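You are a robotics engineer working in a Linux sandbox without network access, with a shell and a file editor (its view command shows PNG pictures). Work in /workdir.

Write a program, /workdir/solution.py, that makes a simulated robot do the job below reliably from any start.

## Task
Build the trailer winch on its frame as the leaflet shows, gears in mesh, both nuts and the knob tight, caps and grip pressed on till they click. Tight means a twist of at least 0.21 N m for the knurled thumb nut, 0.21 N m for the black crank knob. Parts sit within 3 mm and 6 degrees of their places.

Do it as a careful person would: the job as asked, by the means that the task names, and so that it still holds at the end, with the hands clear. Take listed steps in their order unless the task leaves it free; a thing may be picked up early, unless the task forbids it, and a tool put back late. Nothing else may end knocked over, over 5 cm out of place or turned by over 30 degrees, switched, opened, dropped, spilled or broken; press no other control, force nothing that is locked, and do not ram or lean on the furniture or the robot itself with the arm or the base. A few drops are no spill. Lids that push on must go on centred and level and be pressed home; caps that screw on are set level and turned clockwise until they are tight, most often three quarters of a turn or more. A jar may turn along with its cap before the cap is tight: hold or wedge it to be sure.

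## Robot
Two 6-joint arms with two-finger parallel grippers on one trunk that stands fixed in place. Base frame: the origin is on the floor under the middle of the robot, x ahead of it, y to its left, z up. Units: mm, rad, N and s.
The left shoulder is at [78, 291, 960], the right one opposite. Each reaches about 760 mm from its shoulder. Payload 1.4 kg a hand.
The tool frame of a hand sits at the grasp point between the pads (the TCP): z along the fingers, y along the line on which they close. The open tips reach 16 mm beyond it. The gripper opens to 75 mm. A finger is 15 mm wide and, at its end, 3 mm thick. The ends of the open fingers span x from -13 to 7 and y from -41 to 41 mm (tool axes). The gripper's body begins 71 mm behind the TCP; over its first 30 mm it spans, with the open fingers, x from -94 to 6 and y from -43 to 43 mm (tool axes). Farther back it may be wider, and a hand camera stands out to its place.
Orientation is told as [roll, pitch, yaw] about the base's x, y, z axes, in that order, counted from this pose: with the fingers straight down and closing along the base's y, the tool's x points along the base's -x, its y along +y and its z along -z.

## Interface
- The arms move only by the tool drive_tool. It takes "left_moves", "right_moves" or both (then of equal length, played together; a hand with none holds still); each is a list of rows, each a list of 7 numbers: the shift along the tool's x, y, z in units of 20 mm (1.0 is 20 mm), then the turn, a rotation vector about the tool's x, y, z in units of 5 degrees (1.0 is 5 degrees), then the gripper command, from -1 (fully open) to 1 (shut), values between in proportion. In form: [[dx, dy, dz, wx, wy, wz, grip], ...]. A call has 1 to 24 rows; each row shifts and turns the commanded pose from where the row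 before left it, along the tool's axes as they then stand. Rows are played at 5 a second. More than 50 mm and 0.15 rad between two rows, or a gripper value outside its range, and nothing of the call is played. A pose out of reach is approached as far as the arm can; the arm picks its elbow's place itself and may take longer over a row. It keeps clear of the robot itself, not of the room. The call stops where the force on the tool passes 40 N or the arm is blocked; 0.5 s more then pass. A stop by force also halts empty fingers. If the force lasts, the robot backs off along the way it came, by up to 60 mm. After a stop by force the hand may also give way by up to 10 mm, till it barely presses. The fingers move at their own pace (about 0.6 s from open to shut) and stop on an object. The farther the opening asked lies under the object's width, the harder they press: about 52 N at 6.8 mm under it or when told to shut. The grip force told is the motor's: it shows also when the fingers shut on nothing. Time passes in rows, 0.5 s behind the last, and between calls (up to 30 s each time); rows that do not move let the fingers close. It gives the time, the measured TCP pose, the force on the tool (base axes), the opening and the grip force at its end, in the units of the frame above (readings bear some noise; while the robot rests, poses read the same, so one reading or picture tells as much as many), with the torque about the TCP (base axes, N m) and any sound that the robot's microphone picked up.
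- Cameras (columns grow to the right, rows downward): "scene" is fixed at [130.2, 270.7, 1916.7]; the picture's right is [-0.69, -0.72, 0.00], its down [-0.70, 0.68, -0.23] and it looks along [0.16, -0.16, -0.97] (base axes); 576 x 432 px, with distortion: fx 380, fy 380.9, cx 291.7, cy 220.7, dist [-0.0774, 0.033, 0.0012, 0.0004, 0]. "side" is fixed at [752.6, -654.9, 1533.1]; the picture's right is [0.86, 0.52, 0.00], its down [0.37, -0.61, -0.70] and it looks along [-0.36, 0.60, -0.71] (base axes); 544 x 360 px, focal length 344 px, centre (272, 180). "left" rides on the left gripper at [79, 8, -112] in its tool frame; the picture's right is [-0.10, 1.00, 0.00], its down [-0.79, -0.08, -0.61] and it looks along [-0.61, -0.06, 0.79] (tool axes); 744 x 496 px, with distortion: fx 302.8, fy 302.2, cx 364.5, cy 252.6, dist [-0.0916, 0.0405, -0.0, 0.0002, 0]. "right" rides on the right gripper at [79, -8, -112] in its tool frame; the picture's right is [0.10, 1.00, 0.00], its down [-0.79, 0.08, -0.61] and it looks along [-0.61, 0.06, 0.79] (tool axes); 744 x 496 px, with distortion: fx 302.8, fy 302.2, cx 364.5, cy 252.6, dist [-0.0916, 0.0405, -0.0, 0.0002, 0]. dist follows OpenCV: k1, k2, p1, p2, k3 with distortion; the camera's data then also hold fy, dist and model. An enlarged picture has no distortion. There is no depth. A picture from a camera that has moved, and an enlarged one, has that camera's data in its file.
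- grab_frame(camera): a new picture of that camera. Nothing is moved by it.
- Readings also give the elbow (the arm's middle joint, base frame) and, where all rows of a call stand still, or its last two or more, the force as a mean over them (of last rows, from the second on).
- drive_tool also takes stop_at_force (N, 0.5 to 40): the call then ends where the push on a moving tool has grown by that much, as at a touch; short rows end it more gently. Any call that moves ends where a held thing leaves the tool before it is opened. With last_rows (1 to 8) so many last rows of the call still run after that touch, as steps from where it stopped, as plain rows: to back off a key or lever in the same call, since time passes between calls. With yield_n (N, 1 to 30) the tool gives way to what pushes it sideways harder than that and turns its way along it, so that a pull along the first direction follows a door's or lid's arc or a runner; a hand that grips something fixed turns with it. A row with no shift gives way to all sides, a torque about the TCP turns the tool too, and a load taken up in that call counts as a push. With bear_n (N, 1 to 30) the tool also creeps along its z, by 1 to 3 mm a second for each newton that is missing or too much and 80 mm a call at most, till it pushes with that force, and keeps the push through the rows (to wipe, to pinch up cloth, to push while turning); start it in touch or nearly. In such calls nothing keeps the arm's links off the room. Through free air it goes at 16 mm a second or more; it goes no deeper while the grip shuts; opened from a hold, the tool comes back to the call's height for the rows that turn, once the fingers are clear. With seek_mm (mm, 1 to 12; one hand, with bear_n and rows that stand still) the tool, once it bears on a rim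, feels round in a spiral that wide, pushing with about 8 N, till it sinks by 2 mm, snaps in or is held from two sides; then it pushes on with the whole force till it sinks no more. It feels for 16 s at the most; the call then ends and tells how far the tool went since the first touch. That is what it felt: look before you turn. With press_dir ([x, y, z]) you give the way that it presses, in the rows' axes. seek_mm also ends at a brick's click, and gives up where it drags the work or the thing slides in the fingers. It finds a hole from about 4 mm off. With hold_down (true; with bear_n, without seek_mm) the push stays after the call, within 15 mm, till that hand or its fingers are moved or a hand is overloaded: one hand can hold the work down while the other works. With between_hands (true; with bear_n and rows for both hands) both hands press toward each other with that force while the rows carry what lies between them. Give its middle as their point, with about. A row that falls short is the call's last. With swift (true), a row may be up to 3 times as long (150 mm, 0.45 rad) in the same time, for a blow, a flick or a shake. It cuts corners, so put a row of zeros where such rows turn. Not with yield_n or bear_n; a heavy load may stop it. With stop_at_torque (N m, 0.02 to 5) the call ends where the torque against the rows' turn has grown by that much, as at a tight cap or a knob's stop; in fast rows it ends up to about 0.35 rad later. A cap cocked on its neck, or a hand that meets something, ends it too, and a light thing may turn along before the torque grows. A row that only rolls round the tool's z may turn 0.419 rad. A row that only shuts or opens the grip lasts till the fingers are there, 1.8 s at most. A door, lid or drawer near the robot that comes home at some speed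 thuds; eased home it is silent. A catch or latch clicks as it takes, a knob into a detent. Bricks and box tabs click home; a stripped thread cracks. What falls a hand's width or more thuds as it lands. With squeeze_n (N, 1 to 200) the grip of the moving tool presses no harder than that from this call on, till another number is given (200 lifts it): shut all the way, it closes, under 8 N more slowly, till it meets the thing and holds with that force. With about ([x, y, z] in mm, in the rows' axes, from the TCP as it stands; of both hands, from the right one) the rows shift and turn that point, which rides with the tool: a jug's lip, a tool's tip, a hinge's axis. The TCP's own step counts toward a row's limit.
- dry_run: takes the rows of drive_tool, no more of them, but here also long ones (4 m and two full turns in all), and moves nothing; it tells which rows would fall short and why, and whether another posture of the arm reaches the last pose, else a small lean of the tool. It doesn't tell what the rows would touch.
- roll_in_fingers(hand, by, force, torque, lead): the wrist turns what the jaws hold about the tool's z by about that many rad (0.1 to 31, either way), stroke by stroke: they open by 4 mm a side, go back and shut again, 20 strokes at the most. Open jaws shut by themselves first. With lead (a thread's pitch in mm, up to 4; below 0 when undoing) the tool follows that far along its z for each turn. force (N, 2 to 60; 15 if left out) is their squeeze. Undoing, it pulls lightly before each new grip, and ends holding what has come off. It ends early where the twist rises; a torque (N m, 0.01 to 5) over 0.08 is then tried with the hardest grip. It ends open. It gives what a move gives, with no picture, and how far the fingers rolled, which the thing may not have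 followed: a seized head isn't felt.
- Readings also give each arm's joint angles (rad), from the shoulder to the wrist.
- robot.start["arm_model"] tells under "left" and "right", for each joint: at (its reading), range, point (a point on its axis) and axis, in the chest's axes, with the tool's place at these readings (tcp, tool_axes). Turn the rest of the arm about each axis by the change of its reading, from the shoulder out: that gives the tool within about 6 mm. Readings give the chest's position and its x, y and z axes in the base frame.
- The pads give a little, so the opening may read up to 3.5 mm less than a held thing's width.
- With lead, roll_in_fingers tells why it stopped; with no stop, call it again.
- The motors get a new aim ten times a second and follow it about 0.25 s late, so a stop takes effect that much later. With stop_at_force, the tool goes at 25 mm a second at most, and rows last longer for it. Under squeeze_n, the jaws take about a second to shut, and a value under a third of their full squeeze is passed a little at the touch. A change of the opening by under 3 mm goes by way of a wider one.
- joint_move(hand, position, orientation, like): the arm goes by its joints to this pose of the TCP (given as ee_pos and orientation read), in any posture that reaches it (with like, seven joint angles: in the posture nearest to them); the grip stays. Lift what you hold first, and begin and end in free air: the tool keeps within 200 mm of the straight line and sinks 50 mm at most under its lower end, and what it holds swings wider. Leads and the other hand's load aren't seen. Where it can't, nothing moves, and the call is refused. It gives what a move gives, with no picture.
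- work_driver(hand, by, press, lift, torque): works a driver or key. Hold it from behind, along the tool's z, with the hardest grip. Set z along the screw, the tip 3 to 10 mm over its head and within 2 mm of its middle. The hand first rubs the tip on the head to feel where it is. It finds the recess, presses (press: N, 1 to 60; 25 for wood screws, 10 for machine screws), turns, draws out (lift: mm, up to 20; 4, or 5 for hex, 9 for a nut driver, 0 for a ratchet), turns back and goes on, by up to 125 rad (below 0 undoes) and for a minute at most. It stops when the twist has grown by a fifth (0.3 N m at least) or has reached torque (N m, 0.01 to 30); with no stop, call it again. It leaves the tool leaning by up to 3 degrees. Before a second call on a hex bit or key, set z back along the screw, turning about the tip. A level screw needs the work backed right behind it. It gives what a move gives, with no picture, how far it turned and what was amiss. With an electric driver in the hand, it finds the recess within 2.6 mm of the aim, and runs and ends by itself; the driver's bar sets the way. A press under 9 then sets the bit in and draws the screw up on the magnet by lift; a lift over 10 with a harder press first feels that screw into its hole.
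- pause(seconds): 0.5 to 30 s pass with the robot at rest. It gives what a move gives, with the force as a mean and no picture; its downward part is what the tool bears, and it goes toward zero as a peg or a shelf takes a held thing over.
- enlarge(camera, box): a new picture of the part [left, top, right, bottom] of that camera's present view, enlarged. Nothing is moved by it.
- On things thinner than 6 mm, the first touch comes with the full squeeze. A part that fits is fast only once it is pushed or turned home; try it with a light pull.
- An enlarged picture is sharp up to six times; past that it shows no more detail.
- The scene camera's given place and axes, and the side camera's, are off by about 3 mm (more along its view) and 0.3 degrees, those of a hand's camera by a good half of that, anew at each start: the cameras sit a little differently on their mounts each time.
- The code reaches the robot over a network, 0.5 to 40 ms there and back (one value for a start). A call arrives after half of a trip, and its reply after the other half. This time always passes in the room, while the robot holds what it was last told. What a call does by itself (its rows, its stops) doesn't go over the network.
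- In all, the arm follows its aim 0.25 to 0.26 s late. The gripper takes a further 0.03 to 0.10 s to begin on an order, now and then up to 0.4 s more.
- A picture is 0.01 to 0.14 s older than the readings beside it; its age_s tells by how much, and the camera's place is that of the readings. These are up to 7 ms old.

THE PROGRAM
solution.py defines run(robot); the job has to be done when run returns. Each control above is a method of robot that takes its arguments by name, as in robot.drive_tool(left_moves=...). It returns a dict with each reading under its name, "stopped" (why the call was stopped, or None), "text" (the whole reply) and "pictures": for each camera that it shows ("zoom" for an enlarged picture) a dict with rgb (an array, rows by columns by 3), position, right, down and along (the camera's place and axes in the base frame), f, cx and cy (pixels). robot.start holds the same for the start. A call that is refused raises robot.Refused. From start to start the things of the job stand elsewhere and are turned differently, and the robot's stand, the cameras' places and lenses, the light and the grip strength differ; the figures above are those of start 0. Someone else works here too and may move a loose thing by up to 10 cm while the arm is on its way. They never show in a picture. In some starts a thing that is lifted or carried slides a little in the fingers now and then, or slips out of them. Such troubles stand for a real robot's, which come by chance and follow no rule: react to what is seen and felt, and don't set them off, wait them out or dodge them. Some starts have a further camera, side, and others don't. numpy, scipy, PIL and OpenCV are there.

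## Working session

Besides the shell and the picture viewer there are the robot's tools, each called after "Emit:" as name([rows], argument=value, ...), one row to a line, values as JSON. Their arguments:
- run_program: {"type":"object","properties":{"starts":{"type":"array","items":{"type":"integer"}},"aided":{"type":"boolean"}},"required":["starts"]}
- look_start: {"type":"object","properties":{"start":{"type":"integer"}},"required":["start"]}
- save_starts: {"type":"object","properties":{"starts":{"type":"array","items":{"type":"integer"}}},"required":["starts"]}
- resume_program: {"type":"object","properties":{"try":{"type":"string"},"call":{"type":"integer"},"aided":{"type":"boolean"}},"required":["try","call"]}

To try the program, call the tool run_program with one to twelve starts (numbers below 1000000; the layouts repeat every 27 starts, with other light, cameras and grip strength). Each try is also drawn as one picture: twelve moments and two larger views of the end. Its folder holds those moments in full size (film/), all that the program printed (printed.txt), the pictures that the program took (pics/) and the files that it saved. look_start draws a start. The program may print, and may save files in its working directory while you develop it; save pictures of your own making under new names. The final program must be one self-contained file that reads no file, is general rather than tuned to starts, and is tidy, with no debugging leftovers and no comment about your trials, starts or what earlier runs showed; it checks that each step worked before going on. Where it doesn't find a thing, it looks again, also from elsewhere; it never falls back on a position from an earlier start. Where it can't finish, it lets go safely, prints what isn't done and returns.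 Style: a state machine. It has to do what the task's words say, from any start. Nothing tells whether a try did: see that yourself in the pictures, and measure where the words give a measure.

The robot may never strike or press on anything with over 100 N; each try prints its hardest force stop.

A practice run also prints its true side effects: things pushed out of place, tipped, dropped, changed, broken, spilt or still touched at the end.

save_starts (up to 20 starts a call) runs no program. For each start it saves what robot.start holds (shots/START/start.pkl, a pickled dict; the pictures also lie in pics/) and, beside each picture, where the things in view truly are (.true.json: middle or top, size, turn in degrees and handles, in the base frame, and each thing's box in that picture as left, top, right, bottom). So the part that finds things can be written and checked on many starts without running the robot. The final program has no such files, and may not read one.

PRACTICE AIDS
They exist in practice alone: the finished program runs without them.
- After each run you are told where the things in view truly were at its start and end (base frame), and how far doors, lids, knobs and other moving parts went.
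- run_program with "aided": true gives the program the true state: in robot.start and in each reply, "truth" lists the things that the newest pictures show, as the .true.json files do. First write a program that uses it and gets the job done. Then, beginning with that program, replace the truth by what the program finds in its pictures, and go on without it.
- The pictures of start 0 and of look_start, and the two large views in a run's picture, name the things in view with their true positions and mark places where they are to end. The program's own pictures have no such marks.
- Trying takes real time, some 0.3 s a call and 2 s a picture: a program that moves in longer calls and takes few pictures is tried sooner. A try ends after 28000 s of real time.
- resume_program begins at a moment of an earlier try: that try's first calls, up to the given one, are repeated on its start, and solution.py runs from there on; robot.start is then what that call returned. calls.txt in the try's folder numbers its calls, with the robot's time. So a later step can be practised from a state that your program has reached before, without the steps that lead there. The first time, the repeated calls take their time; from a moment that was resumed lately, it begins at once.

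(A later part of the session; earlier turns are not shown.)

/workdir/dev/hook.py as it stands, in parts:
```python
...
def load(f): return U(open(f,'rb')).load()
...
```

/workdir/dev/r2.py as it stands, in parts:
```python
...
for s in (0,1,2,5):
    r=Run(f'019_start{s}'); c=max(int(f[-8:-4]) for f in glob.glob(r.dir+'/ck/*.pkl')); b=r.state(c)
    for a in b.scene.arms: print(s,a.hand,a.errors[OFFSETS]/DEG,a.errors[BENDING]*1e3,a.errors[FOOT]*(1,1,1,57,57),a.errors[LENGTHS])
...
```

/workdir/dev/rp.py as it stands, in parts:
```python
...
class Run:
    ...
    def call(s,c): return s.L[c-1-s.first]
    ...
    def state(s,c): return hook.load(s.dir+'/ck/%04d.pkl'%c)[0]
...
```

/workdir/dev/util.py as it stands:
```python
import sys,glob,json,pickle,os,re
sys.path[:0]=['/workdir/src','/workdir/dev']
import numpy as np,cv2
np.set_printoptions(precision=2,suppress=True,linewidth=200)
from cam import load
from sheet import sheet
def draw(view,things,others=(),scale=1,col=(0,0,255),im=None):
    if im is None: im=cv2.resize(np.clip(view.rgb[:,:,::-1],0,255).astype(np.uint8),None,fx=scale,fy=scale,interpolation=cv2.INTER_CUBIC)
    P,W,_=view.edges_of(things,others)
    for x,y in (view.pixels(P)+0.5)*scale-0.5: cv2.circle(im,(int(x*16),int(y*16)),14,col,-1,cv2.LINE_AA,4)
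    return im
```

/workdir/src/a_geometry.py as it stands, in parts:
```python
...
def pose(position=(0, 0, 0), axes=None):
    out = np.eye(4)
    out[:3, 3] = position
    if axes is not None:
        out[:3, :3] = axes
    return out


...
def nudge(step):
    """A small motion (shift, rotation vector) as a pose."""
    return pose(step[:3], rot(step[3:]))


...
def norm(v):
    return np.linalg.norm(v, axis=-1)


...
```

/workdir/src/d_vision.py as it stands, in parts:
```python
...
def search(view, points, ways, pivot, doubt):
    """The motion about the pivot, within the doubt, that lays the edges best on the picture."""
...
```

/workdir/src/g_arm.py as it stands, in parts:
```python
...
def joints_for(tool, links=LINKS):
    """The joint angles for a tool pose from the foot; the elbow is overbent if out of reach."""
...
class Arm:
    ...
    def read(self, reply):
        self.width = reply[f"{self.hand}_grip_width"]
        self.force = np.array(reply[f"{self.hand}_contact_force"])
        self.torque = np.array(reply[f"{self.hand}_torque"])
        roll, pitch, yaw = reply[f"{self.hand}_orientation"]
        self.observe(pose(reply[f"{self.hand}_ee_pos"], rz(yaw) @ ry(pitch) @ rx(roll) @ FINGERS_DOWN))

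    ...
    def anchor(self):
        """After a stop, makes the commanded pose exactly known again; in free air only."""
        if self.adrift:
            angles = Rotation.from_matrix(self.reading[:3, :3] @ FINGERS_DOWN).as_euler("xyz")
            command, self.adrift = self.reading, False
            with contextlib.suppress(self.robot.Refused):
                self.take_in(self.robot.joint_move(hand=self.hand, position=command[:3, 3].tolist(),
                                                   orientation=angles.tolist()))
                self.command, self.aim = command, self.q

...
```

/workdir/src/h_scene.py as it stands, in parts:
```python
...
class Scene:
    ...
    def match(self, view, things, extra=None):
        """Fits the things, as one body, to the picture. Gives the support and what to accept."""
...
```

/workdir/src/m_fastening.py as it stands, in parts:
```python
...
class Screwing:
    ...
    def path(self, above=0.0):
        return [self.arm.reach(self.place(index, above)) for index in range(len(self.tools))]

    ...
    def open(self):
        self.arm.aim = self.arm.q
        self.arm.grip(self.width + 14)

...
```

```bash
cd /workdir; sed -n '600,612p' runs/022_start1/notes.txt | sed 's/  */ /g' | cut -c1-150; sed -n '681,1170p' runs/022_start1/notes.txt | grep "stroke\|height\|TRUTH\|MISHAP" | sed 's/  */ /g' | cut -c1-120 | head -48;  sed -n '681,1170p' runs/022_start1/notes.txt | grep " twist .* gone" | sed 's/  */ /g' | cut -c1-130 | sed -n '1,400p' | awk 'NR%6==0' | head -40
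```

```text
[331 506] fit ['knob'] 383 sup 0.26 odd 10.8 [-1.93 0.47 -2.38 -0.68 0.66 0.19] 
[331 506] fit ['knob'] 383 sup 0.25 odd 3.6 [-1.93 0.47 -1.73 -1.19 0.02 0.32] wide
[331 506] TRUTH knob err [ 0.87 -1.18 1.99] yaw -0.0 [470.0, -25.0, 883.0] [875.0, 892.0] lean 1.9
[331 506] height 8.22
[332 509] settle [ 4.2 0.8 -13. -2.8 1.8 1.5] miss 3.4 dz 3.2 [-3. 5. 2. -1. 1. -0.]
[333 512] settle [ 1.6 -25.9 20.8 -11.7 -0.7 2.4] miss 1.1 dz 7.5 [-2. -9. 16. -9. 0. 1.]
[334 515] settle [ 1.2 7.3 -30.5 12.2 0.4 3.2] miss 1.7 dz 4.3 [-1. -3. 2. -1. 1. 4.]
[335 518] settle [ 1.8 5.8 -19.2 6.6 -3.7 -0.1] miss 1.4 dz 2.0 [ 0. 1. -11. 4. -2. 3.]
[336 518] sink 6.0 left -12.0
[338 525] stroke False twist 0.08 [-5.1 1.6 -5.5] 32.7 [ 5.35 1.44 10.8 ] [ 3.61 -0.68 10.02]
[343 540] stroke False twist 0.04 [-3.7 1.1 0.6] 32.8 [2.52 1.53 2.69] [ 0.88 -0.22 6.57]
[347 554] stroke False twist 0.08 [ 0.1 -1.2 -2.9] 31.8 [2.54 1.21 1.38] [2.06 0.42 8.98]
[351 560] fit ['knob'] 380 sup 0.19 odd 5.3 [-0.51 -2.18 0.37 -0. -2.73 0.85] 
[396 644] strokes left 144 tilt 25.0 50.0
[399 649] TRUTH crank err [ 1.35 0.26 -1.09] yaw -0.4 [468.0, -84.0, 876.0] [841.0, 910.0] lean 7.7
[402 652] TRUTH crank err [ 1.34 0.3 -1.15] yaw -0.4 [468.0, -84.0, 876.0] [841.0, 910.0] lean 7.7
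[410 663] TRUTH knob err [ 1.76 -1.01 2.16] yaw -0.7 [469.0, -25.0, 880.0] [872.0, 889.0] lean 2.2
[410 663] height 5.36
[417 681] stroke True twist -0.01 [-1.8 1.1 -0.2] 32.1 [2.36 2.41 6.23] [ 0.24 -2.03 11.02]
[422 685] TRUTH knob err [ 0.14 -1.1 0.87] yaw -0.7 [470.0, -25.0, 880.0] [872.0, 889.0] lean 1.4
[422 685] height 4.06
[457 729] TRUTH knob err [ 1.53 -0.79 1.27] yaw -0.1 [468.0, -25.0, 880.0] [872.0, 889.0] lean 1.1
[457 729] height 4.45
[460 743] stroke False twist 0.07 [-3.5 2.5 0.3] 31.8 [ 2.28 -0.36 -1.03] [-1.11 -0.34 -0.74]
[464 756] stroke False twist 0.05 [-3.4 1.9 0.4] 32.1 [ 0.19 -2.14 -3.24] [-1.58 -0.03 0.69]
[468 763] TRUTH knob err [ 0.49 -1.52 0.48] yaw 0.7 [469.0, -25.0, 879.0] [871.0, 888.0] lean 1.9
[468 763] height 2.65
[470 773] stroke False twist 0.12 [-5. 2.9 0.4] 32.5 [-0.26 -0.91 -2.82] [-0.51 -0.15 1.34]
[474 786] stroke False twist 0.06 [-5.5 4. 0.3] 32.3 [ 1.07 0.32 -2.11] [0.65 0.23 4.01]
[478 801] stroke False twist 0.06 [-3.3 1.7 0.2] 31.8 [ 0.37 0.69 -2. ] [-1.51 0.14 1.64]
[482 808] TRUTH knob err [ 0.37 -1.8 0.25] yaw -0.5 [469.0, -25.0, 878.0] [869.0, 886.0] lean 2.0
[482 808] height 1.43
[484 818] stroke True twist -0.03 [ 1.8 -1.8 1.7] 32.1 [ 0.21 0.01 -2.32] [-4.9 -1.39 -3.63]
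[489 823] TRUTH knob err [-0.74 -1.63 1.22] yaw -0.0 [470.0, -25.0, 877.0] [869.0, 886.0] lean 1.3
[489 823] height 1.39
[529 864] TRUTH knob err [-0.08 -1.31 1.62] yaw 0.8 [470.0, -25.0, 877.0] [869.0, 886.0] lean 1.0
[529 864] height 1.78
[532 874] stroke True twist -0.02 [-2.3 2.1 -2.2] 32.9 [-0.1 -0.81 -2.52] [-6.56 -2.08 0.23]
[537 878] TRUTH knob err [-0.19 -0.56 2.43] yaw -0.7 [470.0, -25.0, 877.0] [868.0, 886.0] lean 1.0
[537 878] height 2.57
[573 916] TRUTH knob err [ 0.24 -0.2 1.81] yaw -0.7 [470.0, -25.0, 877.0] [868.0, 885.0] lean 0.9
[573 916] height 1.95
[576 925] stroke True twist 0.03 [-1.8 1.4 0.7] 32.3 [ 0.35 1.02 -1.03] [-3.06 -1.35 7.31]
[581 930] TRUTH knob err [0.2 0.23 2.26] yaw 0.8 [470.0, -25.0, 877.0] [868.0, 885.0] lean 0.9
[581 930] height 2.39
[617 968] TRUTH knob err [0.11 0.29 1.82] yaw -0.4 [470.0, -25.0, 877.0] [868.0, 885.0] lean 0.9
[617 968] height 1.95
[620 975] TRUTH knob err [0.11 0.29 1.82] yaw -0.4 [470.0, -25.0, 877.0] [868.0, 885.0] lean 0.9
[620 975] MISHAP Lost('the knob is not on its thread')
[627 986] TRUTH knob err [ 0.81 0.02 -0.83] yaw 0.1 [470.0, -25.0, 877.0] [868.0, 885.0] lean 0.9
[628 986] TRUTH knob err [ 0.68 -0.63 -0.6 ] yaw -0.2 [470.0, -25.0, 877.0] [868.0, 885.0] lean 1.2
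[628 986] strokes left 144 tilt 25.0 50.0
[631 990] TRUTH crank err [ 1.34 -0.54 -4. ] yaw -0.4 [468.0, -83.0, 879.0] [850.0, 909.0] lean 7.7
[634 993] TRUTH crank err [ 1.32 -0.48 -4.06] yaw -0.4 [468.0, -83.0, 879.0] [850.0, 909.0] lean 7.6
[643 1007] TRUTH knob err [ 0.41 -0.59 2.56] yaw -0.0 [470.0, -25.0, 877.0] [868.0, 885.0] lean 1.2
[643 1007] height 2.71
[648 1017] stroke True twist -0.04 [-2.2 3. 0.1] 32.3 [1.82 1.61 3.81] [-2.13 -1.55 8.35]
[653 1022] TRUTH knob err [ 0.61 -0.01 1.99] yaw -0.4 [470.0, -25.0, 877.0] [868.0, 885.0] lean 0.7
[653 1022] height 2.13
[690 1060] TRUTH knob err [ 0.18 -0.07 2.56] yaw -0.7 [470.0, -25.0, 876.0] [868.0, 885.0] lean 0.7
[690 1060] height 1.70
[435 709] twist 0.08 gone 10.9 lag 3.5 [-0.05 0.11 0.08] [0.1 0.4 0.3] 32.4 [ 0.4 0.4 -0.2] [ 467.41 -153.94 875.04]
[441 715] twist 0.09 gone 24.8 lag 3.5 [-0.04 0.16 0.09] [ 2.6 -2.1 1.4] 32.4 [ 0.5 0. -0.8] [ 467.3 -153.94 874.98]
[447 720] twist 0.06 gone 38.7 lag 3.5 [-0.09 0.1 0.05] [-2.2 0.8 -0.1] 32.4 [-0.3 0.8 0.5] [ 467.19 -153.83 874.95]
[453 726] twist 0.09 gone 52.0 lag 3.5 [-0.13 0.08 0.08] [-2.4 1.3 -0.9] 32.4 [-0.5 -1.3 -0.3] [ 467.19 -153.62 874.85]
[498 836] twist 0.09 gone 7.2 lag 2.5 [-0.02 0.02 0.09] [ 1.4 -0.6 1.8] 31.9 [ 0.1 -0.4 0.6] [ 468.21 -153.91 875.94]
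[504 842] twist 0.09 gone 15.7 lag 2.5 [-0.06 0.01 0.09] [ 1.5 -0.9 0.5] 32.0 [ 0.3 -0.1 1.8] [ 468.11 -153.9 876.14]
[510 847] twist 0.05 gone 24.2 lag 2.5 [-0.02 0.06 0.05] [ 1.9 -1.6 1.1] 32.0 [-0.3 -0.1 1.6] [ 468.01 -153.8 876.14]
[516 853] twist 0.06 gone 31.7 lag 3.5 [0.02 0.11 0.07] [ 1.4 -0.2 -0.4] 32.0 [-0.6 0.2 2.3] [ 468.01 -153.8 876.24]
[522 858] twist 0.10 gone 44.8 lag 3.5 [0. 0.08 0.1 ] [-0.9 0. -0.1] 32.0 [-0.4 -0.2 1.6] [ 468.01 -153.9 876.34]
[544 890] twist 0.06 gone 3.3 lag 3.5 [-0.13 0.14 0.06] [ 1.5 -1.8 0.8] 32.1 [-1.1 -0.2 2.2] [ 468.5 -153.46 877.74]
[550 895] twist 0.10 gone 16.4 lag 3.5 [-0.14 0.16 0.1 ] [ 1.6 -0.4 2.3] 32.1 [0.3 0. 0.6] [ 468.3 -153.46 877.85]
[556 901] twist 0.12 gone 27.4 lag 3.5 [-0.11 0.25 0.12] [ 1.8 -1.1 0.6] 32.1 [-1.1 1.1 1.2] [ 468. -153.66 877.95]
[562 906] twist 0.11 gone 39.0 lag 3.5 [0.02 0.21 0.11] [ 0.2 0.6 -0.5] 32.1 [-0.2 -0.2 2.5] [ 467.7 -153.56 878.21]
[568 912] twist 0.12 gone 50.2 lag 3.5 [-0.05 0.23 0.11] [-3.2 2.2 -0.2] 32.1 [-1.1 -1. 1.7] [ 467.8 -153.56 878.4 ]
[588 941] twist 0.08 gone 5.7 lag 3.5 [-0.22 0.07 0.08] [1.1 0.1 0.8] 31.8 [-0.1 -1.3 1.3] [ 468.18 -153.23 879.75]
[594 947] twist 0.16 gone 16.7 lag 3.5 [-0.19 0.19 0.16] [ 1.3 -0.8 1.4] 31.8 [-0.3 -0.1 0.6] [ 468.17 -153.23 879.69]
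[600 952] twist 0.10 gone 28.7 lag 3.5 [-0.05 0.17 0.1 ] [ 0.4 -0.6 -0.7] 31.8 [-0.4 -1.1 3. ] [ 468.07 -152.92 879.72]
[606 958] twist 0.10 gone 39.5 lag 3.5 [-0.05 0.21 0.1 ] [-1.7 0.7 -0.2] 31.6 [-0.2 -1.2 2.1] [ 467.85 -152.81 879.93]
[612 964] twist 0.11 gone 50.1 lag 3.5 [-0.14 0.21 0.11] [-2.2 1.5 -0.8] 31.6 [0.3 0.3 1.7] [ 467.96 -152.82 880.18]
[660 1033] twist 0.05 gone 5.1 lag 2.5 [-0.16 0.01 0.06] [-0.2 2.6 -1.4] 32.4 [-0.7 -0.6 -0.3] [ 467.73 -151.45 875.23]
[666 1039] twist 0.09 gone 16.5 lag 3.5 [-0.11 0.16 0.08] [ 2.6 -1.8 1.8] 32.4 [-0.1 0.3 1.2] [ 467.62 -151.44 875.26]
[672 1044] twist 0.05 gone 28.0 lag 3.5 [-0.11 0.18 0.05] [ 0. 1. -0.3] 32.4 [-0.9 0.4 0.6] [ 467.62 -151.44 875.26]
[678 1050] twist 0.10 gone 38.6 lag 3.5 [-0.08 0.16 0.1 ] [-2.1 1.4 -0.8] 32.4 [0. 0.2 1.4] [ 467.53 -151.13 875.6 ]
[684 1056] twist 0.12 gone 49.3 lag 3.5 [-0.08 0.18 0.12] [-0.5 0.6 0.5] 32.4 [0. 0. 0.9] [ 467.63 -151.02 875.76]
[707 1089] twist 0.09 gone 5.2 lag 3.5 [-0.13 0.04 0.09] [ 0.5 -0.1 0.5] 32.0 [ 0.7 -0.2 1.2] [ 468.48 -150.93 877.13]
[713 1095] twist 0.14 gone 16.9 lag 3.5 [-0.08 0.21 0.14] [ 3. -1. 3.6] 32.0 [-0.6 -1.3 1.9] [ 468.48 -151.03 877.32]
[719 1100] twist 0.11 gone 27.9 lag 3.5 [-0.11 0.22 0.11] [ 1.4 -0.9 0.8] 32.0 [-0.1 0.8 2. ] [ 468.38 -151.03 877.52]
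[725 1106] twist 0.10 gone 38.3 lag 3.5 [-0.06 0.21 0.1 ] [0.5 0.3 0. ] 32.0 [-0.8 -0.3 0.9] [ 468.38 -150.92 877.73]
[731 1112] twist 0.12 gone 48.6 lag 3.5 [-0.05 0.26 0.12] [-0.2 0.1 -0.3] 31.9 [-0.8 0. 1.9] [ 468.08 -151.02 877.98]
[754 1146] twist 0.34 gone 2.9 lag 4.5 [-0.09 0.19 0.33] [ 2.7 -1.9 2.1] 31.7 [-0.2 -0.7 1. ] [ 468.25 -150.71 879.35]
[760 1151] twist 0.52 gone 12.2 lag 5.5 [-0.03 0.19 0.52] [ 1.1 -1. 0.1] 31.7 [-3. -0.2 1.5] [ 465.62 -150.29 879.78]
```

```bash
cd /workdir/dev; cat > s2.py <<'E'
from rp import *
import re,os
rows=[]; N=[]; S=[]
for d in sum((sorted(glob.glob(f'/workdir/runs/{p}_start*')) for p in sys.argv[1:]),[]):
    r=Run(os.path.basename(d)); prev=None; n=0
    for l in open(d+'/notes.txt'):
        g=re.match(r'\[(\d+) (\d+)\]   settle \[(.*?)\] miss (\S+) dz (\S+) \[(.*?)\]',l)
        if g:
            c=int(g[1]); e=np.array(g[3].split(),float); sag=np.array(g[6].split(),float)
            if c>500 and 'start2' in d: break
            if prev and prev[0]==c-1:
                nm,k,rep=r.call(c); h='left' if 'left_moves' in k else 'right'; q=rep[h+'_joint angles']
                rows.append([int(d.split('start')[1]),h=='left',q[1],q[3],q[4],*(e+prev[1]),float(g[4]),float(g[5])]); N[-1]+=1
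            else: N.append(0)
            prev=c,sag
        g=re.search(r'sink (\S+) left (\S+)',l)
        if g: S.append(float(g[2]))
A=np.array(rows); print(np.bincount(N),'sink',np.percentile(S,[0,2,10,25,50,75,90]))
for s in np.unique(A[:,0]):
  for h in (0,1):
    m=(A[:,0]==s)&(A[:,1]==h)
    if m.sum()>3: print(int(s),h,m.sum(),'mean',A[m,5:11].mean(0).round(),'sd',A[m,5:11].std(0).round(),np.median(A[m,11]),A[m,12].std().round(1))
for lo in np.arange(0.3,2.4,0.25):
    m=(A[:,3]>=lo)&(A[:,3]<lo+.25)
    if m.sum()>3: print('elbow %.2f'%lo,m.sum(),'mean',A[m,5:11].mean(0).round(),'sd',A[m,5:11].std(0).round(),np.median(A[m,11]),A[m,12].std().round(1))
E
python3 s2.py 022; grep -h -m3 "torque grew" ../runs/022_start1/notes.txt | cut -c1-250
```

```text
[ 9 29 21 25 14 19] sink [-12.    -3.19  -1.52   0.25   1.8    3.5    4.62]
0 0 11 mean [-0. -2. 10. -5.  0.  0.] sd [1. 3. 5. 2. 3. 1.] 0.8 2.2
0 1 28 mean [-1. -2.  4.  3.  0.  1.] sd [2. 4. 4. 5. 2. 2.] 0.8500000000000001 1.4
1 0 31 mean [ 1.  6. -2.  1.  1.  0.] sd [2. 4. 9. 9. 2. 3.] 1.2 2.0
1 1 41 mean [-0.  2.  1. -0. -0.  1.] sd [ 2.  7. 10.  6.  2.  2.] 1.1 3.1
2 0 15 mean [ 1.  1. -0.  1. -0.  1.] sd [1. 2. 4. 3. 1. 1.] 0.8 1.3
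2 1 14 mean [ 1.  4.  0.  3. -1.  1.] sd [1. 3. 4. 3. 1. 3.] 0.8 1.3
5 0 25 mean [ 0. -2.  7. -5.  1. -1.] sd [2. 3. 8. 5. 2. 1.] 1.3 2.4
5 1 24 mean [ 2.  1.  7. -2.  1.  1.] sd [2. 4. 6. 5. 1. 2.] 1.1 2.2
9 0 11 mean [-3. -4. 13. -5.  1. -2.] sd [2. 3. 6. 6. 2. 3.] 1.1 1.2
9 1 32 mean [-0. -2.  6. -2.  0.  1.] sd [2. 3. 5. 4. 2. 2.] 0.8 1.3
18 0 18 mean [ -0.  30. -27.  10.  -1.   1.] sd [ 2. 21. 28. 14.  3.  2.] 1.9500000000000002 5.7
18 1 47 mean [-0. -2. -2. -2. -3.  0.] sd [2. 9. 8. 7. 6. 3.] 1.4 3.1
elbow 0.55 36 mean [-1. 11. -9.  4. -0.  1.] sd [ 2. 21. 27. 12.  2.  2.] 1.2999999999999998 4.7
elbow 0.80 75 mean [ 1.  1.  4. -2. -1.  1.] sd [2. 7. 9. 6. 4. 2.] 1.0 2.5
elbow 1.05 84 mean [-0. -1.  1. -0. -1.  0.] sd [2. 7. 8. 5. 4. 2.] 1.0 2.3
elbow 1.30 52 mean [ 0.  2.  4. -1.  1.  0.] sd [2. 4. 8. 6. 2. 3.] 1.3 1.9
elbow 1.55 15 mean [-2. -1.  3.  0.  2.  0.] sd [ 3.  3.  8. 10.  2.  3.] 1.7 1.5
elbow 1.80 21 mean [ 0. -1.  3.  1.  0.  1.] sd [2. 4. 3. 3. 2. 2.] 0.8 1.4
elbow 2.05 4 mean [ 0. -4.  2.  9. -2.  1.] sd [1. 3. 2. 6. 1. 2.] 0.8 0.5
elbow 2.30 7 mean [-0. 16. -5. -2. -3. -0.] sd [ 5. 16.  9.  6.  2.  4.] 2.2 1.3
[417 681]   REPLY stopped in row 9 (left hand): the torque grew by the amount asked; the commanded pose is now the measured one
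[484 818]   REPLY stopped in row 12 (left hand): the torque grew by the amount asked; the commanded pose is now the measured one
[532 874]   REPLY stopped in row 4 (left hand): the torque grew by the amount asked; the commanded pose is now the measured one
```

```bash
cd /workdir; awk -F'[][ ]' '$2>=168 && $2<=215' runs/022_start18/notes.txt | grep -v "fit \[\|stops so far\|  sink\|in reach\|find " | sed 's/  */ /g' | cut -c1-170 | head -70
```

```text
[168 272] take err [-1.51 -0.24 -0.26]
[169 274] width 47.9 of 48 [-0.91 -0.14 -0.15]
[172 277] TRUTH plate err [-0.47 0.44 1.03] yaw -0.4 [482.0, 414.0, 774.0] [771.0, 776.0] lean 0.9
[172 277] CHECKPOINT fit plate
[172 277] route left [-8. -7. -0. 9. 25.]
[172 277] route right [11. 11. 11. 11. 11. 11. 11. 11. 11. 11.]
[172 277] route right [11. 11. 11. 11. 11. 11. 11. 11. 11. 11.]
[172 277] make way right 4 of 30
[174 282] REPLY stopped in row 8 (left hand): the held thing left the tool; the commanded pose is now the measured one
[174 282] MISHAP Stopped('stopped in row 8 (left hand): the held thing left the tool; the commanded pose is now the measured one')
[174 282] CHECKPOINT recover plate
[177 286] route right [11. 11. 11. 11. 11. 11. 11. 11. 11. 10.]
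[179 292] CHECKPOINT fit plate
[180 293] route left [15. 15. 15. 15. 25.]
[181 296] route right [ 2. 2. 2. 2. 2. 1. -1. -1. -2. -3.]
[182 296] vantage right moves 0.34
[187 306] TRUTH plate err [ 45.44 -296.64 159.26] yaw 11.5 [468.0, 413.0, 756.0] [754.0, 758.0] lean 2.3
[187 306] off [-3.8 -4.63 64.49 2.2 -0.48 -0.25] sd [0.6 0.54 0.72]
[190 309] TRUTH plate err [ 50.63 -301.98 113.13] yaw 12.0 [468.0, 413.0, 756.0] [754.0, 758.0] lean 1.4
[191 309] TRUTH plate err [ 44.66 -303.47 109.72] yaw 11.4 [468.0, 413.0, 756.0] [754.0, 758.0] lean 6.8
[191 309] off [ 2.96 -5.7 14.96 -6.82 0.5 -0.36] sd [0.55 0.45 0.76]
[191 309] settle [ 0.5 137.9 -297.1 288.6 -27.7 5.2] miss 9.4 dz 10.0 [-1. 5. -6. 1. -1. 4.]
[192 313] settle [ 1.2 -11.9 -6.2 -8.4 -6.1 -5.4] miss 3.1 dz 8.0 [ -0. -3. -11. -5. -5. 0.]
[193 316] settle [ -1.6 -12.6 1.1 -4.5 -3.1 -4.2] miss 1.6 dz 6.0 [ -1. -12. -10. -8. -8. -3.]
[194 318] settle [-0.1 -1.5 -2.4 7.4 -4.3 -1.9] miss 1.8 dz 1.2 [ -1. -13. -12. -3. -11. -4.]
[195 321] settle [ 3.3 -1. -8.8 -1.3 2.1 0.6] miss 2.7 dz 2.8 [ 1. -14. -18. -4. -9. -4.]
[196 324] settle [-1.8 1.1 4.1 -3.9 -1.7 0.6] miss 1.5 dz -1.6 [ -0. -13. -15. -7. -10. -3.]
[199 328] TRUTH plate err [ 49.46 -298.44 97.02] yaw 11.6 [468.0, 413.0, 756.0] [754.0, 758.0] lean 0.5
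[200 328] TRUTH plate err [ 39.33 -300.92 102.71] yaw 11.8 [468.0, 413.0, 756.0] [754.0, 758.0] lean 0.9
[200 328] off [ 0.48 -10.82 7.93 -0.35 -0.78 -0.01] sd [0.54 0.39 0.61]
[200 328] settle [ -2.4 -40.8 63.3 -7.8 -14.5 -4.2] miss 12.8 dz 2.9 [ 3. -17. -1. -14. -10. 0.]
[201 331] settle [ -5.2 -2.3 -10.4 6.3 -1. -3.3] miss 2.9 dz 3.9 [ -1. -19. -8. -9. -10. -2.]
[202 334] settle [-0.5 -3.3 18.5 -9.3 -2.1 0.7] miss 2.1 dz -3.2 [ -1. -21. 5. -16. -12. -2.]
[203 337] settle [ 3.3 7.8 -17.9 7.7 1.4 0.6] miss 2.7 dz 1.0 [ 1. -15. -8. -11. -11. -1.]
[204 340] settle [-0.6 6.3 -1.6 4.2 1.1 1.1] miss 0.8 dz -2.7 [ 0. -11. -9. -8. -10. -0.]
[205 342] settle [ 2.1 -4.1 -1.8 -8.4 -3.9 3.4] miss 2.0 dz 2.9 [ 2. -14. -10. -14. -13. 2.]
[208 346] TRUTH plate err [ 50.49 -301.06 98.42] yaw 12.0 [468.0, 413.0, 756.0] [754.0, 758.0] lean 0.4
[209 346] TRUTH plate err [ 43.58 -302.12 100.12] yaw 12.0 [468.0, 413.0, 756.0] [754.0, 758.0] lean 2.8
[209 346] off [ 1.67 -6.47 5.34 2.57 -1.11 0.2 ] sd [0.68 0.37 0.65]
[209 346] settle [ -5.3 -83.7 156.4 -108.8 -4.5 -9.6] miss 8.0 dz 0.3 [ 2. -12. -11. -13. -11. -2.]
[210 350] settle [-4.1 -8. 17.7 -3.4 -0.8 2. ] miss 3.9 dz -0.7 [ -1. -18. 1. -15. -12. -1.]
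[211 353] settle [ 1.1 8.7 -13.4 8.7 2.1 0.3] miss 1.0 dz -0.8 [ -0. -12. -8. -9. -11. -0.]
[212 356] settle [ 0.3 4.4 0.8 -5.5 1.6 -3.5] miss 1.3 dz -2.3 [ -0. -9. -7. -13. -9. -3.]
[213 358] settle [-2.5 0.4 -5. 8.8 -1.2 1.5] miss 2.1 dz 1.2 [ -2. -8. -11. -7. -10. -2.]
[214 361] settle [-0.3 -1.1 -5.1 3.4 0.3 -3.2] miss 0.3 dz 1.9 [ -2. -9. -14. -4. -10. -4.]
[214 361] lined up [ 0.78 1.9 21.61 0.83 -0.27 0.15] [ 1.5 -0.5 0.1] 0.1
```

```bash
cd /workdir; awk -F'[][ ]' '$2>=376 && $2<=425' runs/022_start18/notes.txt | grep -v "fit \[\|stops so far\|in reach\|find " | sed 's/  */ /g' | cut -c1-200 | head -52
```

```text
[376 633] settle [ 0.6 12. -23.6 16.9 2.5 -4.1] miss 0.8 dz 0.3 [ -2. 40. -39. 22. -1. -2.]
[376 633] lined up [-1.16 0.54 25.3 0.41 0.25 0.26] [ 0.5 0.5 -1.4] 21.2
[377 634] sink 10.3 left 1.6
[377 634] sunk, drop 0.0 [ 0.16 1.85 16.28 -0.34 -0.04 0.08] [-6.9 -1.9 -3.1] 21.2
[378 635] lowered [-0.83 0.96 -1.41 0.23 -0.04 -0.06] [-1.1 -0.2 -1.4] 21.2
[380 638] CHECKPOINT inspect crank
[382 639] TRUTH crank err [-2.22 5.3 -1.41] yaw -0.0 [523.0, 16.0, 876.0] [841.0, 910.0] lean 7.3
[383 639] TRUTH crank err [-2.06 4.21 -0.5 ] yaw -0.2 [523.0, 16.0, 876.0] [841.0, 910.0] lean 7.5
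[383 639] CHECK crank[np.True_, np.True_] [ 1.17 0.89 -0.41 -0.57 7.41 -0.45] [-2.3 -0.7 -0.4] 31.2
[383 639] CHECKPOINT tick_off crank
[383 639] CHECKPOINT choose knob
[383 639] CHECKPOINT fetch knob
[383 639] plan knob take 6.6 put 0.5 direct inf
[383 639] -> right tilt 52 cost 15.6 False heading 0 45 [ 762.13 -230.69 739.97] [380. 80. 740.]
[383 639] route right [15. 16. 19. 21. 25.]
[386 665] TRUTH knob err [-3.85 1.25 0.03] yaw -0.8 [765.0, -232.0, 748.0] [740.0, 756.0] lean 0.0
[387 667] MISHAP Stopped('stopped in row 4 (right hand): the force on the tool passed its limit at 40 N (the readings are from after the stop); the commanded pose is now the measured one')
[387 667] CHECKPOINT recover knob
[391 673] CHECKPOINT survey knob
[391 673] route left [22.]
[393 679] route right [12. 12. 12. 12. 12. 12. 12. 12. 12. 12.]
[409 687] missing []
[409 687] CHECKPOINT choose knob
[409 687] CHECKPOINT fetch knob
[409 687] plan knob take 6.6 put 0.5 direct inf
[409 687] -> right tilt 52 cost 15.6 False heading 0 45 [ 762.55 -231.05 740. ] [380. 80. 740.]
[409 687] route right [6. 6. 6. 6. 6. 6. 6. 6. 6. 6.]
[414 722] TRUTH knob err [-4. 4.14 0.05] yaw -0.9 [765.0, -232.0, 748.0] [740.0, 756.0] lean 0.0
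[417 726] TRUTH knob err [-5.04 2.83 0.06] yaw -0.3 [765.0, -232.0, 748.0] [740.0, 756.0] lean 0.0
[417 726] settle [ 7.4 -38.7 35.4 -3.9 -14.7 9.6] miss 4.9 dz 12.1 [ -2. 40. -39. 22. -1. -2.]
[418 729] settle [ 2.8 -36.8 25.3 -9.9 -0.7 4.2] miss 2.8 dz 15.9 [ 0. 26. -25. 16. -2. 1.]
[419 732] settle [ -2.1 -21.6 24. -10.5 4.8 -0.8] miss 1.7 dz 6.3 [ -1. 12. -11. 8. 2. 1.]
[420 734] settle [ 0.8 -2.1 19. -12. 0.2 -0.3] miss 0.8 dz -4.5 [-0. 11. 3. -0. 2. 1.]
[421 737] settle [ 0.5 -14.7 6. -11.5 -0.9 2.8] miss 0.6 dz 9.3 [-0. 0. 7. -8. 1. 3.]
[422 740] settle [ -1.2 -0.4 -11.7 15.1 1.3 0.2] miss 1.1 dz 2.6 [-1. -0. -1. 2. 2. 3.]
[423 741] sink 7.6 left -0.3
[423 741] take err [ 0.23 -0.39 0.22]
[424 744] width 0.2 of 32 [-1.54 -0.21 0.23]
[424 744] MISHAP Lost('the fingers missed the knob')
[424 744] CHECKPOINT recover knob
```

```bash
cd /workdir/dev; grep -n "REPLY" ../runs/022_start18/notes.txt | grep -v "in reach$\|stops so far" | cut -c1-210 | head -20; python3 - <<'E'
from rp import *
r=Run('022_start18')
for c in (385,387,388):
    n,k,rep=r.call(c); print(n,rep['right_ee_pos'],rep['right_joint angles'],rep['right_contact_force'])
b=r.state(383); print([a.errors[FOOT][:3] for a in b.scene.arms])
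import shp
for s in range(40):
    T={}
    for f in glob.glob(f'/workdir/shots/{s}/pics/*.true.json')+glob.glob(f'/workdir/shots/{s}/*.true.json'):
        J=json.load(open(f)); J=J if isinstance(J,list) else J.get('things',J)
        for g in J: T[g['name'],tuple(g.get('centre',[0,0,0]))]=g
    D=sorted(((round(min(np.hypot(c[0]-60,c[1]-y) for y in (300,-300))),n.split()[-1]) for n,c in T if any(v in n for v in hook.NAMES.values())),reverse=True)
    print(s,D[:3],end='; ')
E
```

```text
330:[174 282]   REPLY stopped in row 8 (left hand): the held thing left the tool; the commanded pose is now the measured one
pause [751.9, -240.3, 795.9] [0.093, 1.442, 0.0, 0.428, 0.374, 1.621, 0.089] [-0.8, -1.2, 1.1]
drive_tool [745.3, -238.0, 759.9] [0.084, 1.447, 0.0, 0.552, 0.257, 1.552, 0.04] [-5.2, 0.2, 0.4]
drive_tool [747.3, -237.6, 763.3] [0.084, 1.447, 0.0, 0.545, 0.257, 1.552, 0.04] [-3.9, -0.9, 0.4]
[array([-4.82,  4.57, -1.06]), array([-8.22,  7.08, -1.25])]
0 [(648, 'nut'), (589, 'pawl'), (567, 'drum')]; 1 [(628, 'cheek'), (570, 'knob'), (563, 'nut')]; 2 [(556, 'tube'), (545, 'cheek'), (544, 'cap')]; 3 [(561, 'nut'), (561, 'drum'), (561, 'cheek')]; 4 [(661, 'pawl'), (603, 'shaft'), (582, 'cap')]; 5 [(664, 'tube'), (606, 'cap'), (575, 'ring')]; 6 [(637, 'cheek'), (538, 'nut'), (520, 'nut')]; 7 [(649, 'pawl'), (616, 'shaft'), (571, 'ring')]; 8 [(670, 'cheek'), (627, 'crank'), (573, 'pawl')]; 9 [(697, 'nut'), (636, 'knob'), (620, 'crank')]; 10 [(600, 'tube'), (562, 'nut'), (548, 'shaft')]; 11 [(538, 'ring'), (517, 'drum'), (490, 'shaft')]; 12 [(683, 'ring'), (656, 'nut'), (628, 'cheek')]; 13 [(637, 'cheek'), (591, 'tube'), (519, 'drum')]; 14 [(693, 'ring'), (631, 'cheek'), (620, 'tube')]; 15 [(640, 'cheek'), (633, 'shaft'), (604, 'crank')]; 16 [(650, 'tube'), (601, 'nut'),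 (596, 'nut')]; 17 [(587, 'drum'), (564, 'crank'), (557, 'bush')]; 18 [(749, 'crank'), (708, 'knob'), (637, 'nut')]; 19 [(698, 'bush'), (684, 'nut'), (565, 'pawl')]; 20 [(604, 'nut'), (592, 'tube'), (573, 'shaft')]; 21 [(617, 'nut'), (571, 'bush'), (566, 'crank')]; 22 [(546, 'knob'), (482, 'cheek'), (480, 'drum')]; 23 [(650, 'tube'), (650, 'tube'), (648, 'pawl')]; 24 [(660, 'shaft'), (658, 'cheek'), (561, 'drum')]; 25 [(683, 'cheek'), (672, 'tube'), (559, 'ring')]; 26 [(665, 'cap'), (663, 'shaft'), (653, 'pawl')]; 27 [(648, 'nut'), (589, 'pawl'), (567, 'drum')]; 28 [(628, 'cheek'), (570, 'knob'), (563, 'nut')]; 29 [(556, 'tube'), (545, 'cheek'), (544, 'cap')]; 30 [(561, 'nut'), (561, 'drum'), (561, 'cheek')]; 31 [(661, 'pawl'), (603, 'shaft'), (582, 'cap')]; 32 [(664, 'tube'), (606, 'cap'), (575, 'ring')]; 33 [(637, 'cheek'), (538, 'nut'), (520, 'nut')]; 34 [(649, 'pawl'), (616, 'shaft'), (571, 'ring')]; 35 [(670, 'cheek'), (627, 'crank'), (573, 'pawl')]; 36 [(697, 'nut'), (636, 'knob'), (620, 'crank')]; 37 [(600, 'tube'), (562, 'nut'), (548, 'shaft')]; 38 [(538, 'ring'), (516, 'drum'), (491, 'shaft')]; 39 [(683, 'ring'), (655, 'nut'), (627, 'cheek')]; 
```

```bash
cd /workdir; ls runs/022_start18 runs/022_start18/film | head -40; cat runs/022_start18/printed.txt | tail -5; sed -n '384,390p' runs/022_start18/calls.txt | cut -c1-250; cd dev; python3 - <<'E'
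from rp import *
r=Run('022_start18')
print(r.call(387)[2]['text'][:700])
# drift between cumulative command and the reading, right arm
A=[]
for c,(n,k,rep) in enumerate(r.L,1):
    if n=='drive_tool' and 'right_moves' in k: A.append((c,rep['right_joint angles'][3],norm(np.array(rep['right_contact_force']))))
A=np.array(A); print(A[A[:,1]<0.6].round(2).tolist())
E
awk -F'[][ ]' '$2>=335 && $2<=376' /workdir/runs/022_start18/notes.txt | grep "settle\|CHECKP\|  off\|->" | sed 's/  */ /g' | cut -c1-120 | head -50
```

```text
runs/022_start18:
calls.txt
ck
film
film.png
log.pkl
notes.txt
ov
pics
printed.txt
solution.py

runs/022_start18/film:
00_0s.png
01_56s.png
02_95s.png
03_125s.png
04_177s.png
05_250s.png
06_350s.png
07_458s.png
08_638s.png
09_725s.png
10_775s.png
11_804s.png
Stopped: the knob is out of reach. Not done: knob, grip
384 664.0 s drive_tool
385 665.1 s pause
386 665.1 s enlarge
387 667.1 s drive_tool
388 668.1 s drive_tool
389 669.6 s drive_tool
390 670.8 s drive_tool
time_s: 667.1
left_ee_pos: [528.4, 179.3, 920.9]
left_orientation: [-0.005, -0.307, -0.274]
left_contact_force: [-0.4, -0.5, 0.2]
left_torque: [0.0, 0.03, -0.01]
left_grip_width: 74.8
left_grip_force: 0.1
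left_joint angles: [0.25, 0.757, 0.0, 1.009, 1.07, 1.557, -0.023]
left_elbow: [254.8, 251.3, 1149.6]
right_ee_pos: [745.3, -238.0, 759.9]
right_orientation: [0.068, -0.885, 0.019]
right_contact_force: [-5.2, 0.2, 0.4]
right_torque: [0.0, 0.0, 0.02]
right_grip_width: 50.2
right_grip_force: 0.1
right_joint angles: [0.084, 1.447, 0.0, 0.552, 0.257, 1.552, 0.04]
right_elbow: [341.0, -276.5, 993.7]
right joints allow a turn about the tool's z of: [1.92, -2.094]
chest position: [-0.1, -0.1, 960.1
[[63.0, 0.58, 5.55], [64.0, 0.5, 2.04], [384.0, 0.43, 2.02], [387.0, 0.55, 5.22], [390.0, 0.58, 2.87], [391.0, 0.55, 0.62], [411.0, 0.38, 1.58], [422.0, 0.59, 3.94], [423.0, 0.57, 2.15], [424.0, 0.55, 0.88], [426.0, 0.53, 3.24], [427.0, 0.54, 3.4]]
[339 573] CHECKPOINT pass_on crank
[347 586] CHECKPOINT fetch crank
[347 586] -> right tilt 45 cost 0.8 True heading -0 92 [ 503.88 -273.32 740. ] [517.74 79.88 858.6 ]
[353 593] settle [ 6.6 -6.6 24.7 -11.7 -4.1 6.1] miss 6.3 dz -1.9 [ -2. 40. -40. 19. -2. 2.]
[354 596] settle [ 6.2 -6.9 24.8 -25.2 -5.1 2.1] miss 4.7 dz 0.1 [ 2. 35. -26. 5. -5. 3.]
[355 599] settle [ -0.2 1.5 13.6 -15.6 2.6 -2.7] miss 2.2 dz -1.7 [ 2. 36. -16. -6. -3. 1.]
[356 602] settle [ 4.4 -3.9 -2.2 5.7 -2.7 2.8] miss 1.3 dz 1.2 [ 5. 34. -18. -2. -5. 3.]
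[362 608] CHECKPOINT fit crank
[368 618] off [ 0.52 1.29 23.5 -0.24 0.26 -0.39] sd [0.52 0.53 0.5 ]
[372 621] off [ 1.59 1.2 2.84 -0.09 -0.35 -0.44] sd [0.3 0.26 0.27]
[372 621] settle [ -1.2 13.3 -23.8 21.4 -7.1 5.5] miss 1.9 dz -2.2 [ 5. 34. -18. -2. -5. 3.]
[373 624] settle [-6.8 0.3 3.1 4.5 0.7 0.1] miss 3.9 dz -1.4 [ 0. 34. -16. 2. -5. 3.]
[374 627] settle [ -1.3 1. -10.4 12. 0.3 -1.5] miss 1.1 dz 2.0 [ -1. 34. -23. 10. -5. 2.]
[375 630] settle [-1.7 10.5 -2.2 0.9 2.4 -1.4] miss 0.6 dz -4.8 [ -2. 40. -25. 11. -3. 1.]
[376 633] settle [ 0.6 12. -23.6 16.9 2.5 -4.1] miss 0.8 dz 0.3 [ -2. 40. -39. 22. -1. -2.]
```

```bash
cd /workdir; awk -F'[][ ]' '$2>=318 && $2<=340' /workdir/runs/022_start18/notes.txt | grep "settle\|CHECKP\|  off\|->\|width\|sink" | sed 's/  */ /g' | cut -c1-120 | head -50; cd dev; python3 - <<'E'
from rp import *
r=Run('022_start18')
b=r.state(min(int(f.split('/')[-1][:4]) for f in glob.glob(r.dir+'/ck/*.pkl'))); a=b.scene.arms[1]; cmd=a.command
for c,(n,k,rep) in enumerate(r.L,1):
    if n=='joint_move': print(c,'joint_move',k['hand'])
    if n=='drive_tool' and 'right_moves' in k:
        mn=9
        for row in k['right_moves']:
            cmd=cmd@nudge(row[:6]*np.repeat([20,5*DEG],3)); mn=min(mn,joints_for(inv(a.foot)@cmd)[2])
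        a.read(rep)
        if 300<c<388: print(c,len(k['right_moves']),'min elbow %.2f'%mn,((a.q-joints_for(inv(a.foot)@cmd))*1e3).round(),(a.reading[:3,3]-cmd[:3,3]).round(1),rep['right_contact_force'],rep['right_joint angles'][2])
E
```

```text
[319 512] CHECKPOINT tick_off bush
[319 512] CHECKPOINT choose crank
[319 512] CHECKPOINT fetch crank
[319 512] -> right tilt 57 cost 7.3 False heading 21 45 [ 835.64 -132.03 740. ] [ 518. -280. 740.]
[327 552] settle [ -8.7 44.6 -84.6 54.3 9.4 -8.3] miss 5.9 dz -4.2 [-1. -0. 1. 0. 2. 1.]
[328 555] settle [ 1.7 56.3 -79.4 33.9 -6.6 -1.3] miss 5.3 dz -10.9 [ 0. 14. -13. 14. -3. 0.]
[329 558] settle [ -1.9 39.9 -60.3 14. 2.3 2.6] miss 5.5 dz -4.2 [ -1. 28. -27. 24. -1. 2.]
[330 560] settle [ -0.9 17. -29.2 -2.9 0.1 -1.6] miss 3.9 dz 1.2 [ -2. 40. -40. 22. -1. 1.]
[331 563] settle [ -1.8 12.1 -33.4 9.2 1.2 -1.1] miss 3.0 dz 4.2 [ -3. 40. -40. 28. -0. 0.]
[332 566] settle [ 0.6 5.6 -5.3 -12.8 -2.2 2.4] miss 2.2 dz 0.6 [ -2. 40. -40. 19. -2. 2.]
[333 567] sink 5.6 left 6.9
[334 568] sink 5.6 left 6.8
[335 569] sink 5.6 left 4.0
[336 571] width 9.1 of 10 [-8.79 -0.03 0.85]
[339 573] CHECKPOINT pass_on crank
180 joint_move left
321 12 min elbow 0.71 [ -2.  37. -78.  38.  11. -12.] [4.5 1.1 1.5] [-4.3, -0.4, 0.5] 0.0
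325 4 min elbow 0.68 [ -8.  37. -98.  55.  14.  -9.] [ 7.5 -1.6  6.6] [-1.3, 0.3, 1.5] 0.0
328 11 min elbow 0.69 [  1.  56. -79.  34.  -5.  -0.] [  2.3   0.5 -10.9] [3.4, 0.9, -0.3] 0.0
329 11 min elbow 0.71 [ -1.  54. -74.  28.  -0.   3.] [  3.   -0.2 -10.3] [2.0, 0.9, -1.0] 0.0
330 11 min elbow 0.72 [ -2.  45. -56.  21.  -1.   0.] [  2.2  -0.8 -10.2] [2.5, 0.3, -0.8] 0.0
331 11 min elbow 0.73 [ -3.  52. -73.  31.   0.  -0.] [ 3.5 -1.4 -9.6] [4.0, 1.0, -0.1] 0.0
332 11 min elbow 0.73 [ -2.  46. -45.  16.  -2.   2.] [  0.8  -1.7 -14.6] [2.8, 1.1, -1.3] 0.0
333 2 min elbow 0.75 [ -2.  26. -58.  30.  -2.   2.] [ 4.4 -0.7  1.8] [-3.6, -1.2, 0.3] 0.0
334 2 min elbow 0.75 [ -2.  21. -56.  29.  -2.   2.] [ 5.  -0.5  4.4] [-1.8, -0.9, 1.2] 0.0
335 2 min elbow 0.75 [ -2.  20. -52.  23.  -3.   2.] [ 5.3 -0.4  4.3] [-2.4, 0.0, 1.2] 0.0
336 2 min elbow 0.74 [ -1.  40. -51.  27.  -6.   1.] [  0.9  -1.5 -10.8] [-2.2, -0.6, -0.1] 0.0
337 6 min elbow 0.70 [ -2. 107. -68.  85.   0.   8.] [-12.6  -4.9 -59.9] [1.4, 1.2, -2.9] 0.0
340 19 min elbow 0.58 [ 16.  31.  -3.  20. -45.  29.] [ -6.3   1.8 -14.4] [0.0, -0.5, -1.0] 0.0
344 3 min elbow 2.63 [ 14.  29.  -4.  32. -52.  15.] [ -6.5   0.7 -15.7] [-0.7, -0.2, -1.0] 0.0
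345 2 min elbow 2.66 [  3.  33.  -9.   9. -27.  13.] [ -2.4  -1.5 -11. ] [0.6, -0.6, -0.4] 0.0
346 2 min elbow 2.69 [  1.  39. -20.  -4.  -8.   3.] [ 2.3 -1.3 -7.7] [0.6, -0.4, -0.2] 0.0
347 7 min elbow 2.66 [  8.  41.  10. -56.  -6.  12.] [ 0.8  1.7 -8.7] [0.1, -0.6, -1.9] 0.0
348 10 min elbow 2.45 [ -5.  23.  -3. -21.   8.  -3.] [ 2.1 -0.5 -4.7] [-1.6, -0.8, 0.0] 0.0
351 7 min elbow 2.50 [  5.  26. -18. -10.  -0.   2.] [ 4.4  1.9 -3.8] [-0.6, 0.5, 1.5] 0.0
354 11 min elbow 2.50 [  4.  33. -15.  -6.  -7.   4.] [ 1.2  0.5 -7.4] [-1.1, 0.3, -1.2] 0.0
355 11 min elbow 2.48 [  2.  37. -12. -10.  -3.   1.] [ 0.1  0.2 -8.8] [-0.2, 0.6, -0.8] 0.0
356 11 min elbow 2.47 [  6.  32. -19.   0.  -6.   4.] [ 1.6  1.6 -7.2] [0.8, -0.3, -0.8] 0.0
357 2 min elbow 2.49 [  5.  15. -16.  -5.  -6.   4.] [ 5.   1.4 -0.9] [-0.5, -0.7, 0.5] 0.0
358 2 min elbow 2.49 [  6.  18. -16.  -5.  -7.   3.] [ 4.4  1.5 -1.9] [-0.4, -0.6, 1.5] 0.0
359 2 min elbow 2.49 [  4.  33. -16.  -3.  -6.   4.] [ 0.9  0.9 -7.7] [0.5, 0.6, -1.1] 0.0
360 6 min elbow 2.47 [ 3. 59.  1. 18. -3.  3.] [-14.    0.  -24.2] [-0.3, 0.0, -3.5] 0.0
363 24 min elbow 0.39 [ -5.  52. -25.  20. -27.   2.] [  2.6  -6.  -23.5] [0.1, 0.1, -2.8] 0.0
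364 1 min elbow 0.66 [ -5.  52. -11.  21. -27.   2.] [  0.3  -7.2 -27.9] [-5.5, -2.5, -4.7] 0.0
369 3 min elbow 0.71 [ -3.  61. -13.  20. -18.   6.] [ -1.5  -5.5 -31.1] [0.8, -0.1, -2.4] 0.0
373 11 min elbow 0.75 [ -2.  47.  -7.  15. -23.   3.] [ -1.   -5.2 -25.5] [-3.3, -1.0, -2.8] 0.0
374 11 min elbow 0.75 [ -1.  48. -18.  26. -23.   2.] [ -1.2  -4.9 -23.2] [4.1, 1.2, -2.3] 0.0
375 11 min elbow 0.76 [ -2.  58. -18.  23. -21.   1.] [ -1.1  -5.3 -28.5] [0.9, 0.6, -2.7] 0.0
376 11 min elbow 0.76 [ -1.  65. -41.  40. -19.  -3.] [ -0.8  -4.2 -26. ] [0.5, 0.5, -1.4] 0.0
377 2 min elbow 0.77 [ -4.  46. -47.  38. -20.  -2.] [  1.9  -5.  -13.8] [-6.9, -1.9, -3.1] 0.0
378 4 min elbow 0.81 [ -6.  68. -44.  41. -13.  -6.] [ -0.2  -5.6 -25.7] [-1.1, -0.2, -1.4] 0.0
379 2 min elbow 0.88 [ -1.  35. -25.   4.  -1.  -0.] [  2.5   0.1 -11.3] [3.2, 0.5, 0.7] 0.0
380 5 min elbow 0.69 [ -4.  23. -23.  -7.  -4.   1.] [ 5.8 -0.4 -5.4] [-6.7, -1.5, -1.8] 0.0
384 21 min elbow 0.39 [   2.   62. -133.   68.    1.   -7.] [4.6 1.9 2.4] [-1.1, 0.8, 1.5] 0.0
387 4 min elbow 0.54 [  8.  37. -67.  41. -18.  12.] [ 0.5  2.8 -4.4] [-5.2, 0.2, 0.4] 0.0
393 joint_move right
```

```bash
cd /workdir/dev; python3 - <<'E'
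from rp import *
for name in ('022_start18','022_start1','022_start2'):
  r=Run(name)
  b=r.state(min(int(f.split('/')[-1][:4]) for f in glob.glob(r.dir+'/ck/*.pkl')))
  for a in b.scene.arms:
    H=[a.command]*3; out=[]
    for c,(n,k,rep) in enumerate(r.L[:900],1):
        if 'left_ee_pos' not in rep: continue
        before=a.reading; a.read(rep)
        if n=='joint_move':
            if k['hand']==a.hand: ro,p,y=k['orientation']; H=[pose(k['position'],rz(y)@ry(p)@rx(ro)@FINGERS_DOWN)]*3
            else: H[2]=a.reading
        if n=='drive_tool':
            for row in k.get(a.hand+'_moves',[]): H=[h@nudge(row[:6]*np.repeat([20,5*DEG],3)) for h in H]
            if rep['stopped']: H=[a.reading if a.hand+'_moves' in k else H[0],a.reading,a.reading]
            elif len(k.get(a.hand+'_moves',[]))==11 and np.abs(np.sum(k[a.hand+'_moves'][1:],0)[:3]).max()<1.5 and max(norm((H[0]-H[1])[:3,3]),norm((H[2]-H[1])[:3,3]))>1:
                out.append((c,[(a.reading[:3,3]-h[:3,3]).round(1).tolist() for h in H]))
    print(name,a.hand); [print('  ',*o) for o in out[:14]]
E
```

```text
022_start18 left
022_start18 right
   328 [[2.3, 0.5, -10.9], [-0.6, 2.7, -2.9], [-2.3, 6.2, 3.7]]
   329 [[3.0, -0.2, -10.3], [0.0, 2.1, -2.3], [-1.7, 5.4, 4.3]]
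   330 [[2.2, -0.8, -10.2], [-0.8, 1.4, -2.2], [-2.5, 4.7, 4.4]]
   331 [[3.5, -1.4, -9.6], [0.5, 0.8, -1.5], [-1.2, 4.1, 5.1]]
   332 [[0.8, -1.7, -14.6], [-2.3, 0.6, -6.6], [-4.0, 3.8, 0.0]]
   354 [[1.2, 0.5, -7.4], [-0.4, 1.0, -1.8], [-3.0, 5.9, 2.5]]
   355 [[0.1, 0.2, -8.8], [-1.5, 0.7, -3.2], [-4.0, 5.6, 1.1]]
   356 [[1.6, 1.6, -7.2], [-0.0, 2.1, -1.5], [-2.6, 7.0, 2.7]]
   373 [[-1.0, -5.2, -25.5], [-5.5, -4.6, -18.5], [-7.1, -1.6, -11.4]]
   374 [[-1.2, -4.9, -23.2], [-5.7, -4.3, -16.2], [-7.2, -1.3, -9.0]]
   375 [[-1.1, -5.3, -28.5], [-5.7, -4.7, -21.5], [-7.2, -1.7, -14.4]]
   376 [[-0.8, -4.2, -26.0], [-5.3, -3.6, -18.9], [-6.9, -0.7, -11.8]]
022_start1 left
022_start1 right
   635 [[-0.3, 0.6, 1.1], [-1.0, -0.5, -0.5], [-1.1, -0.4, -0.5]]
   636 [[0.8, 0.6, -0.0], [0.2, -0.5, -1.7], [0.1, -0.4, -1.7]]
   796 [[-1.0, 1.1, 2.3], [-1.5, -0.2, -1.2], [-1.5, -0.1, -1.2]]
   797 [[0.4, 0.9, 2.5], [-0.1, -0.4, -1.1], [-0.1, -0.3, -1.1]]
022_start2 left
022_start2 right
```

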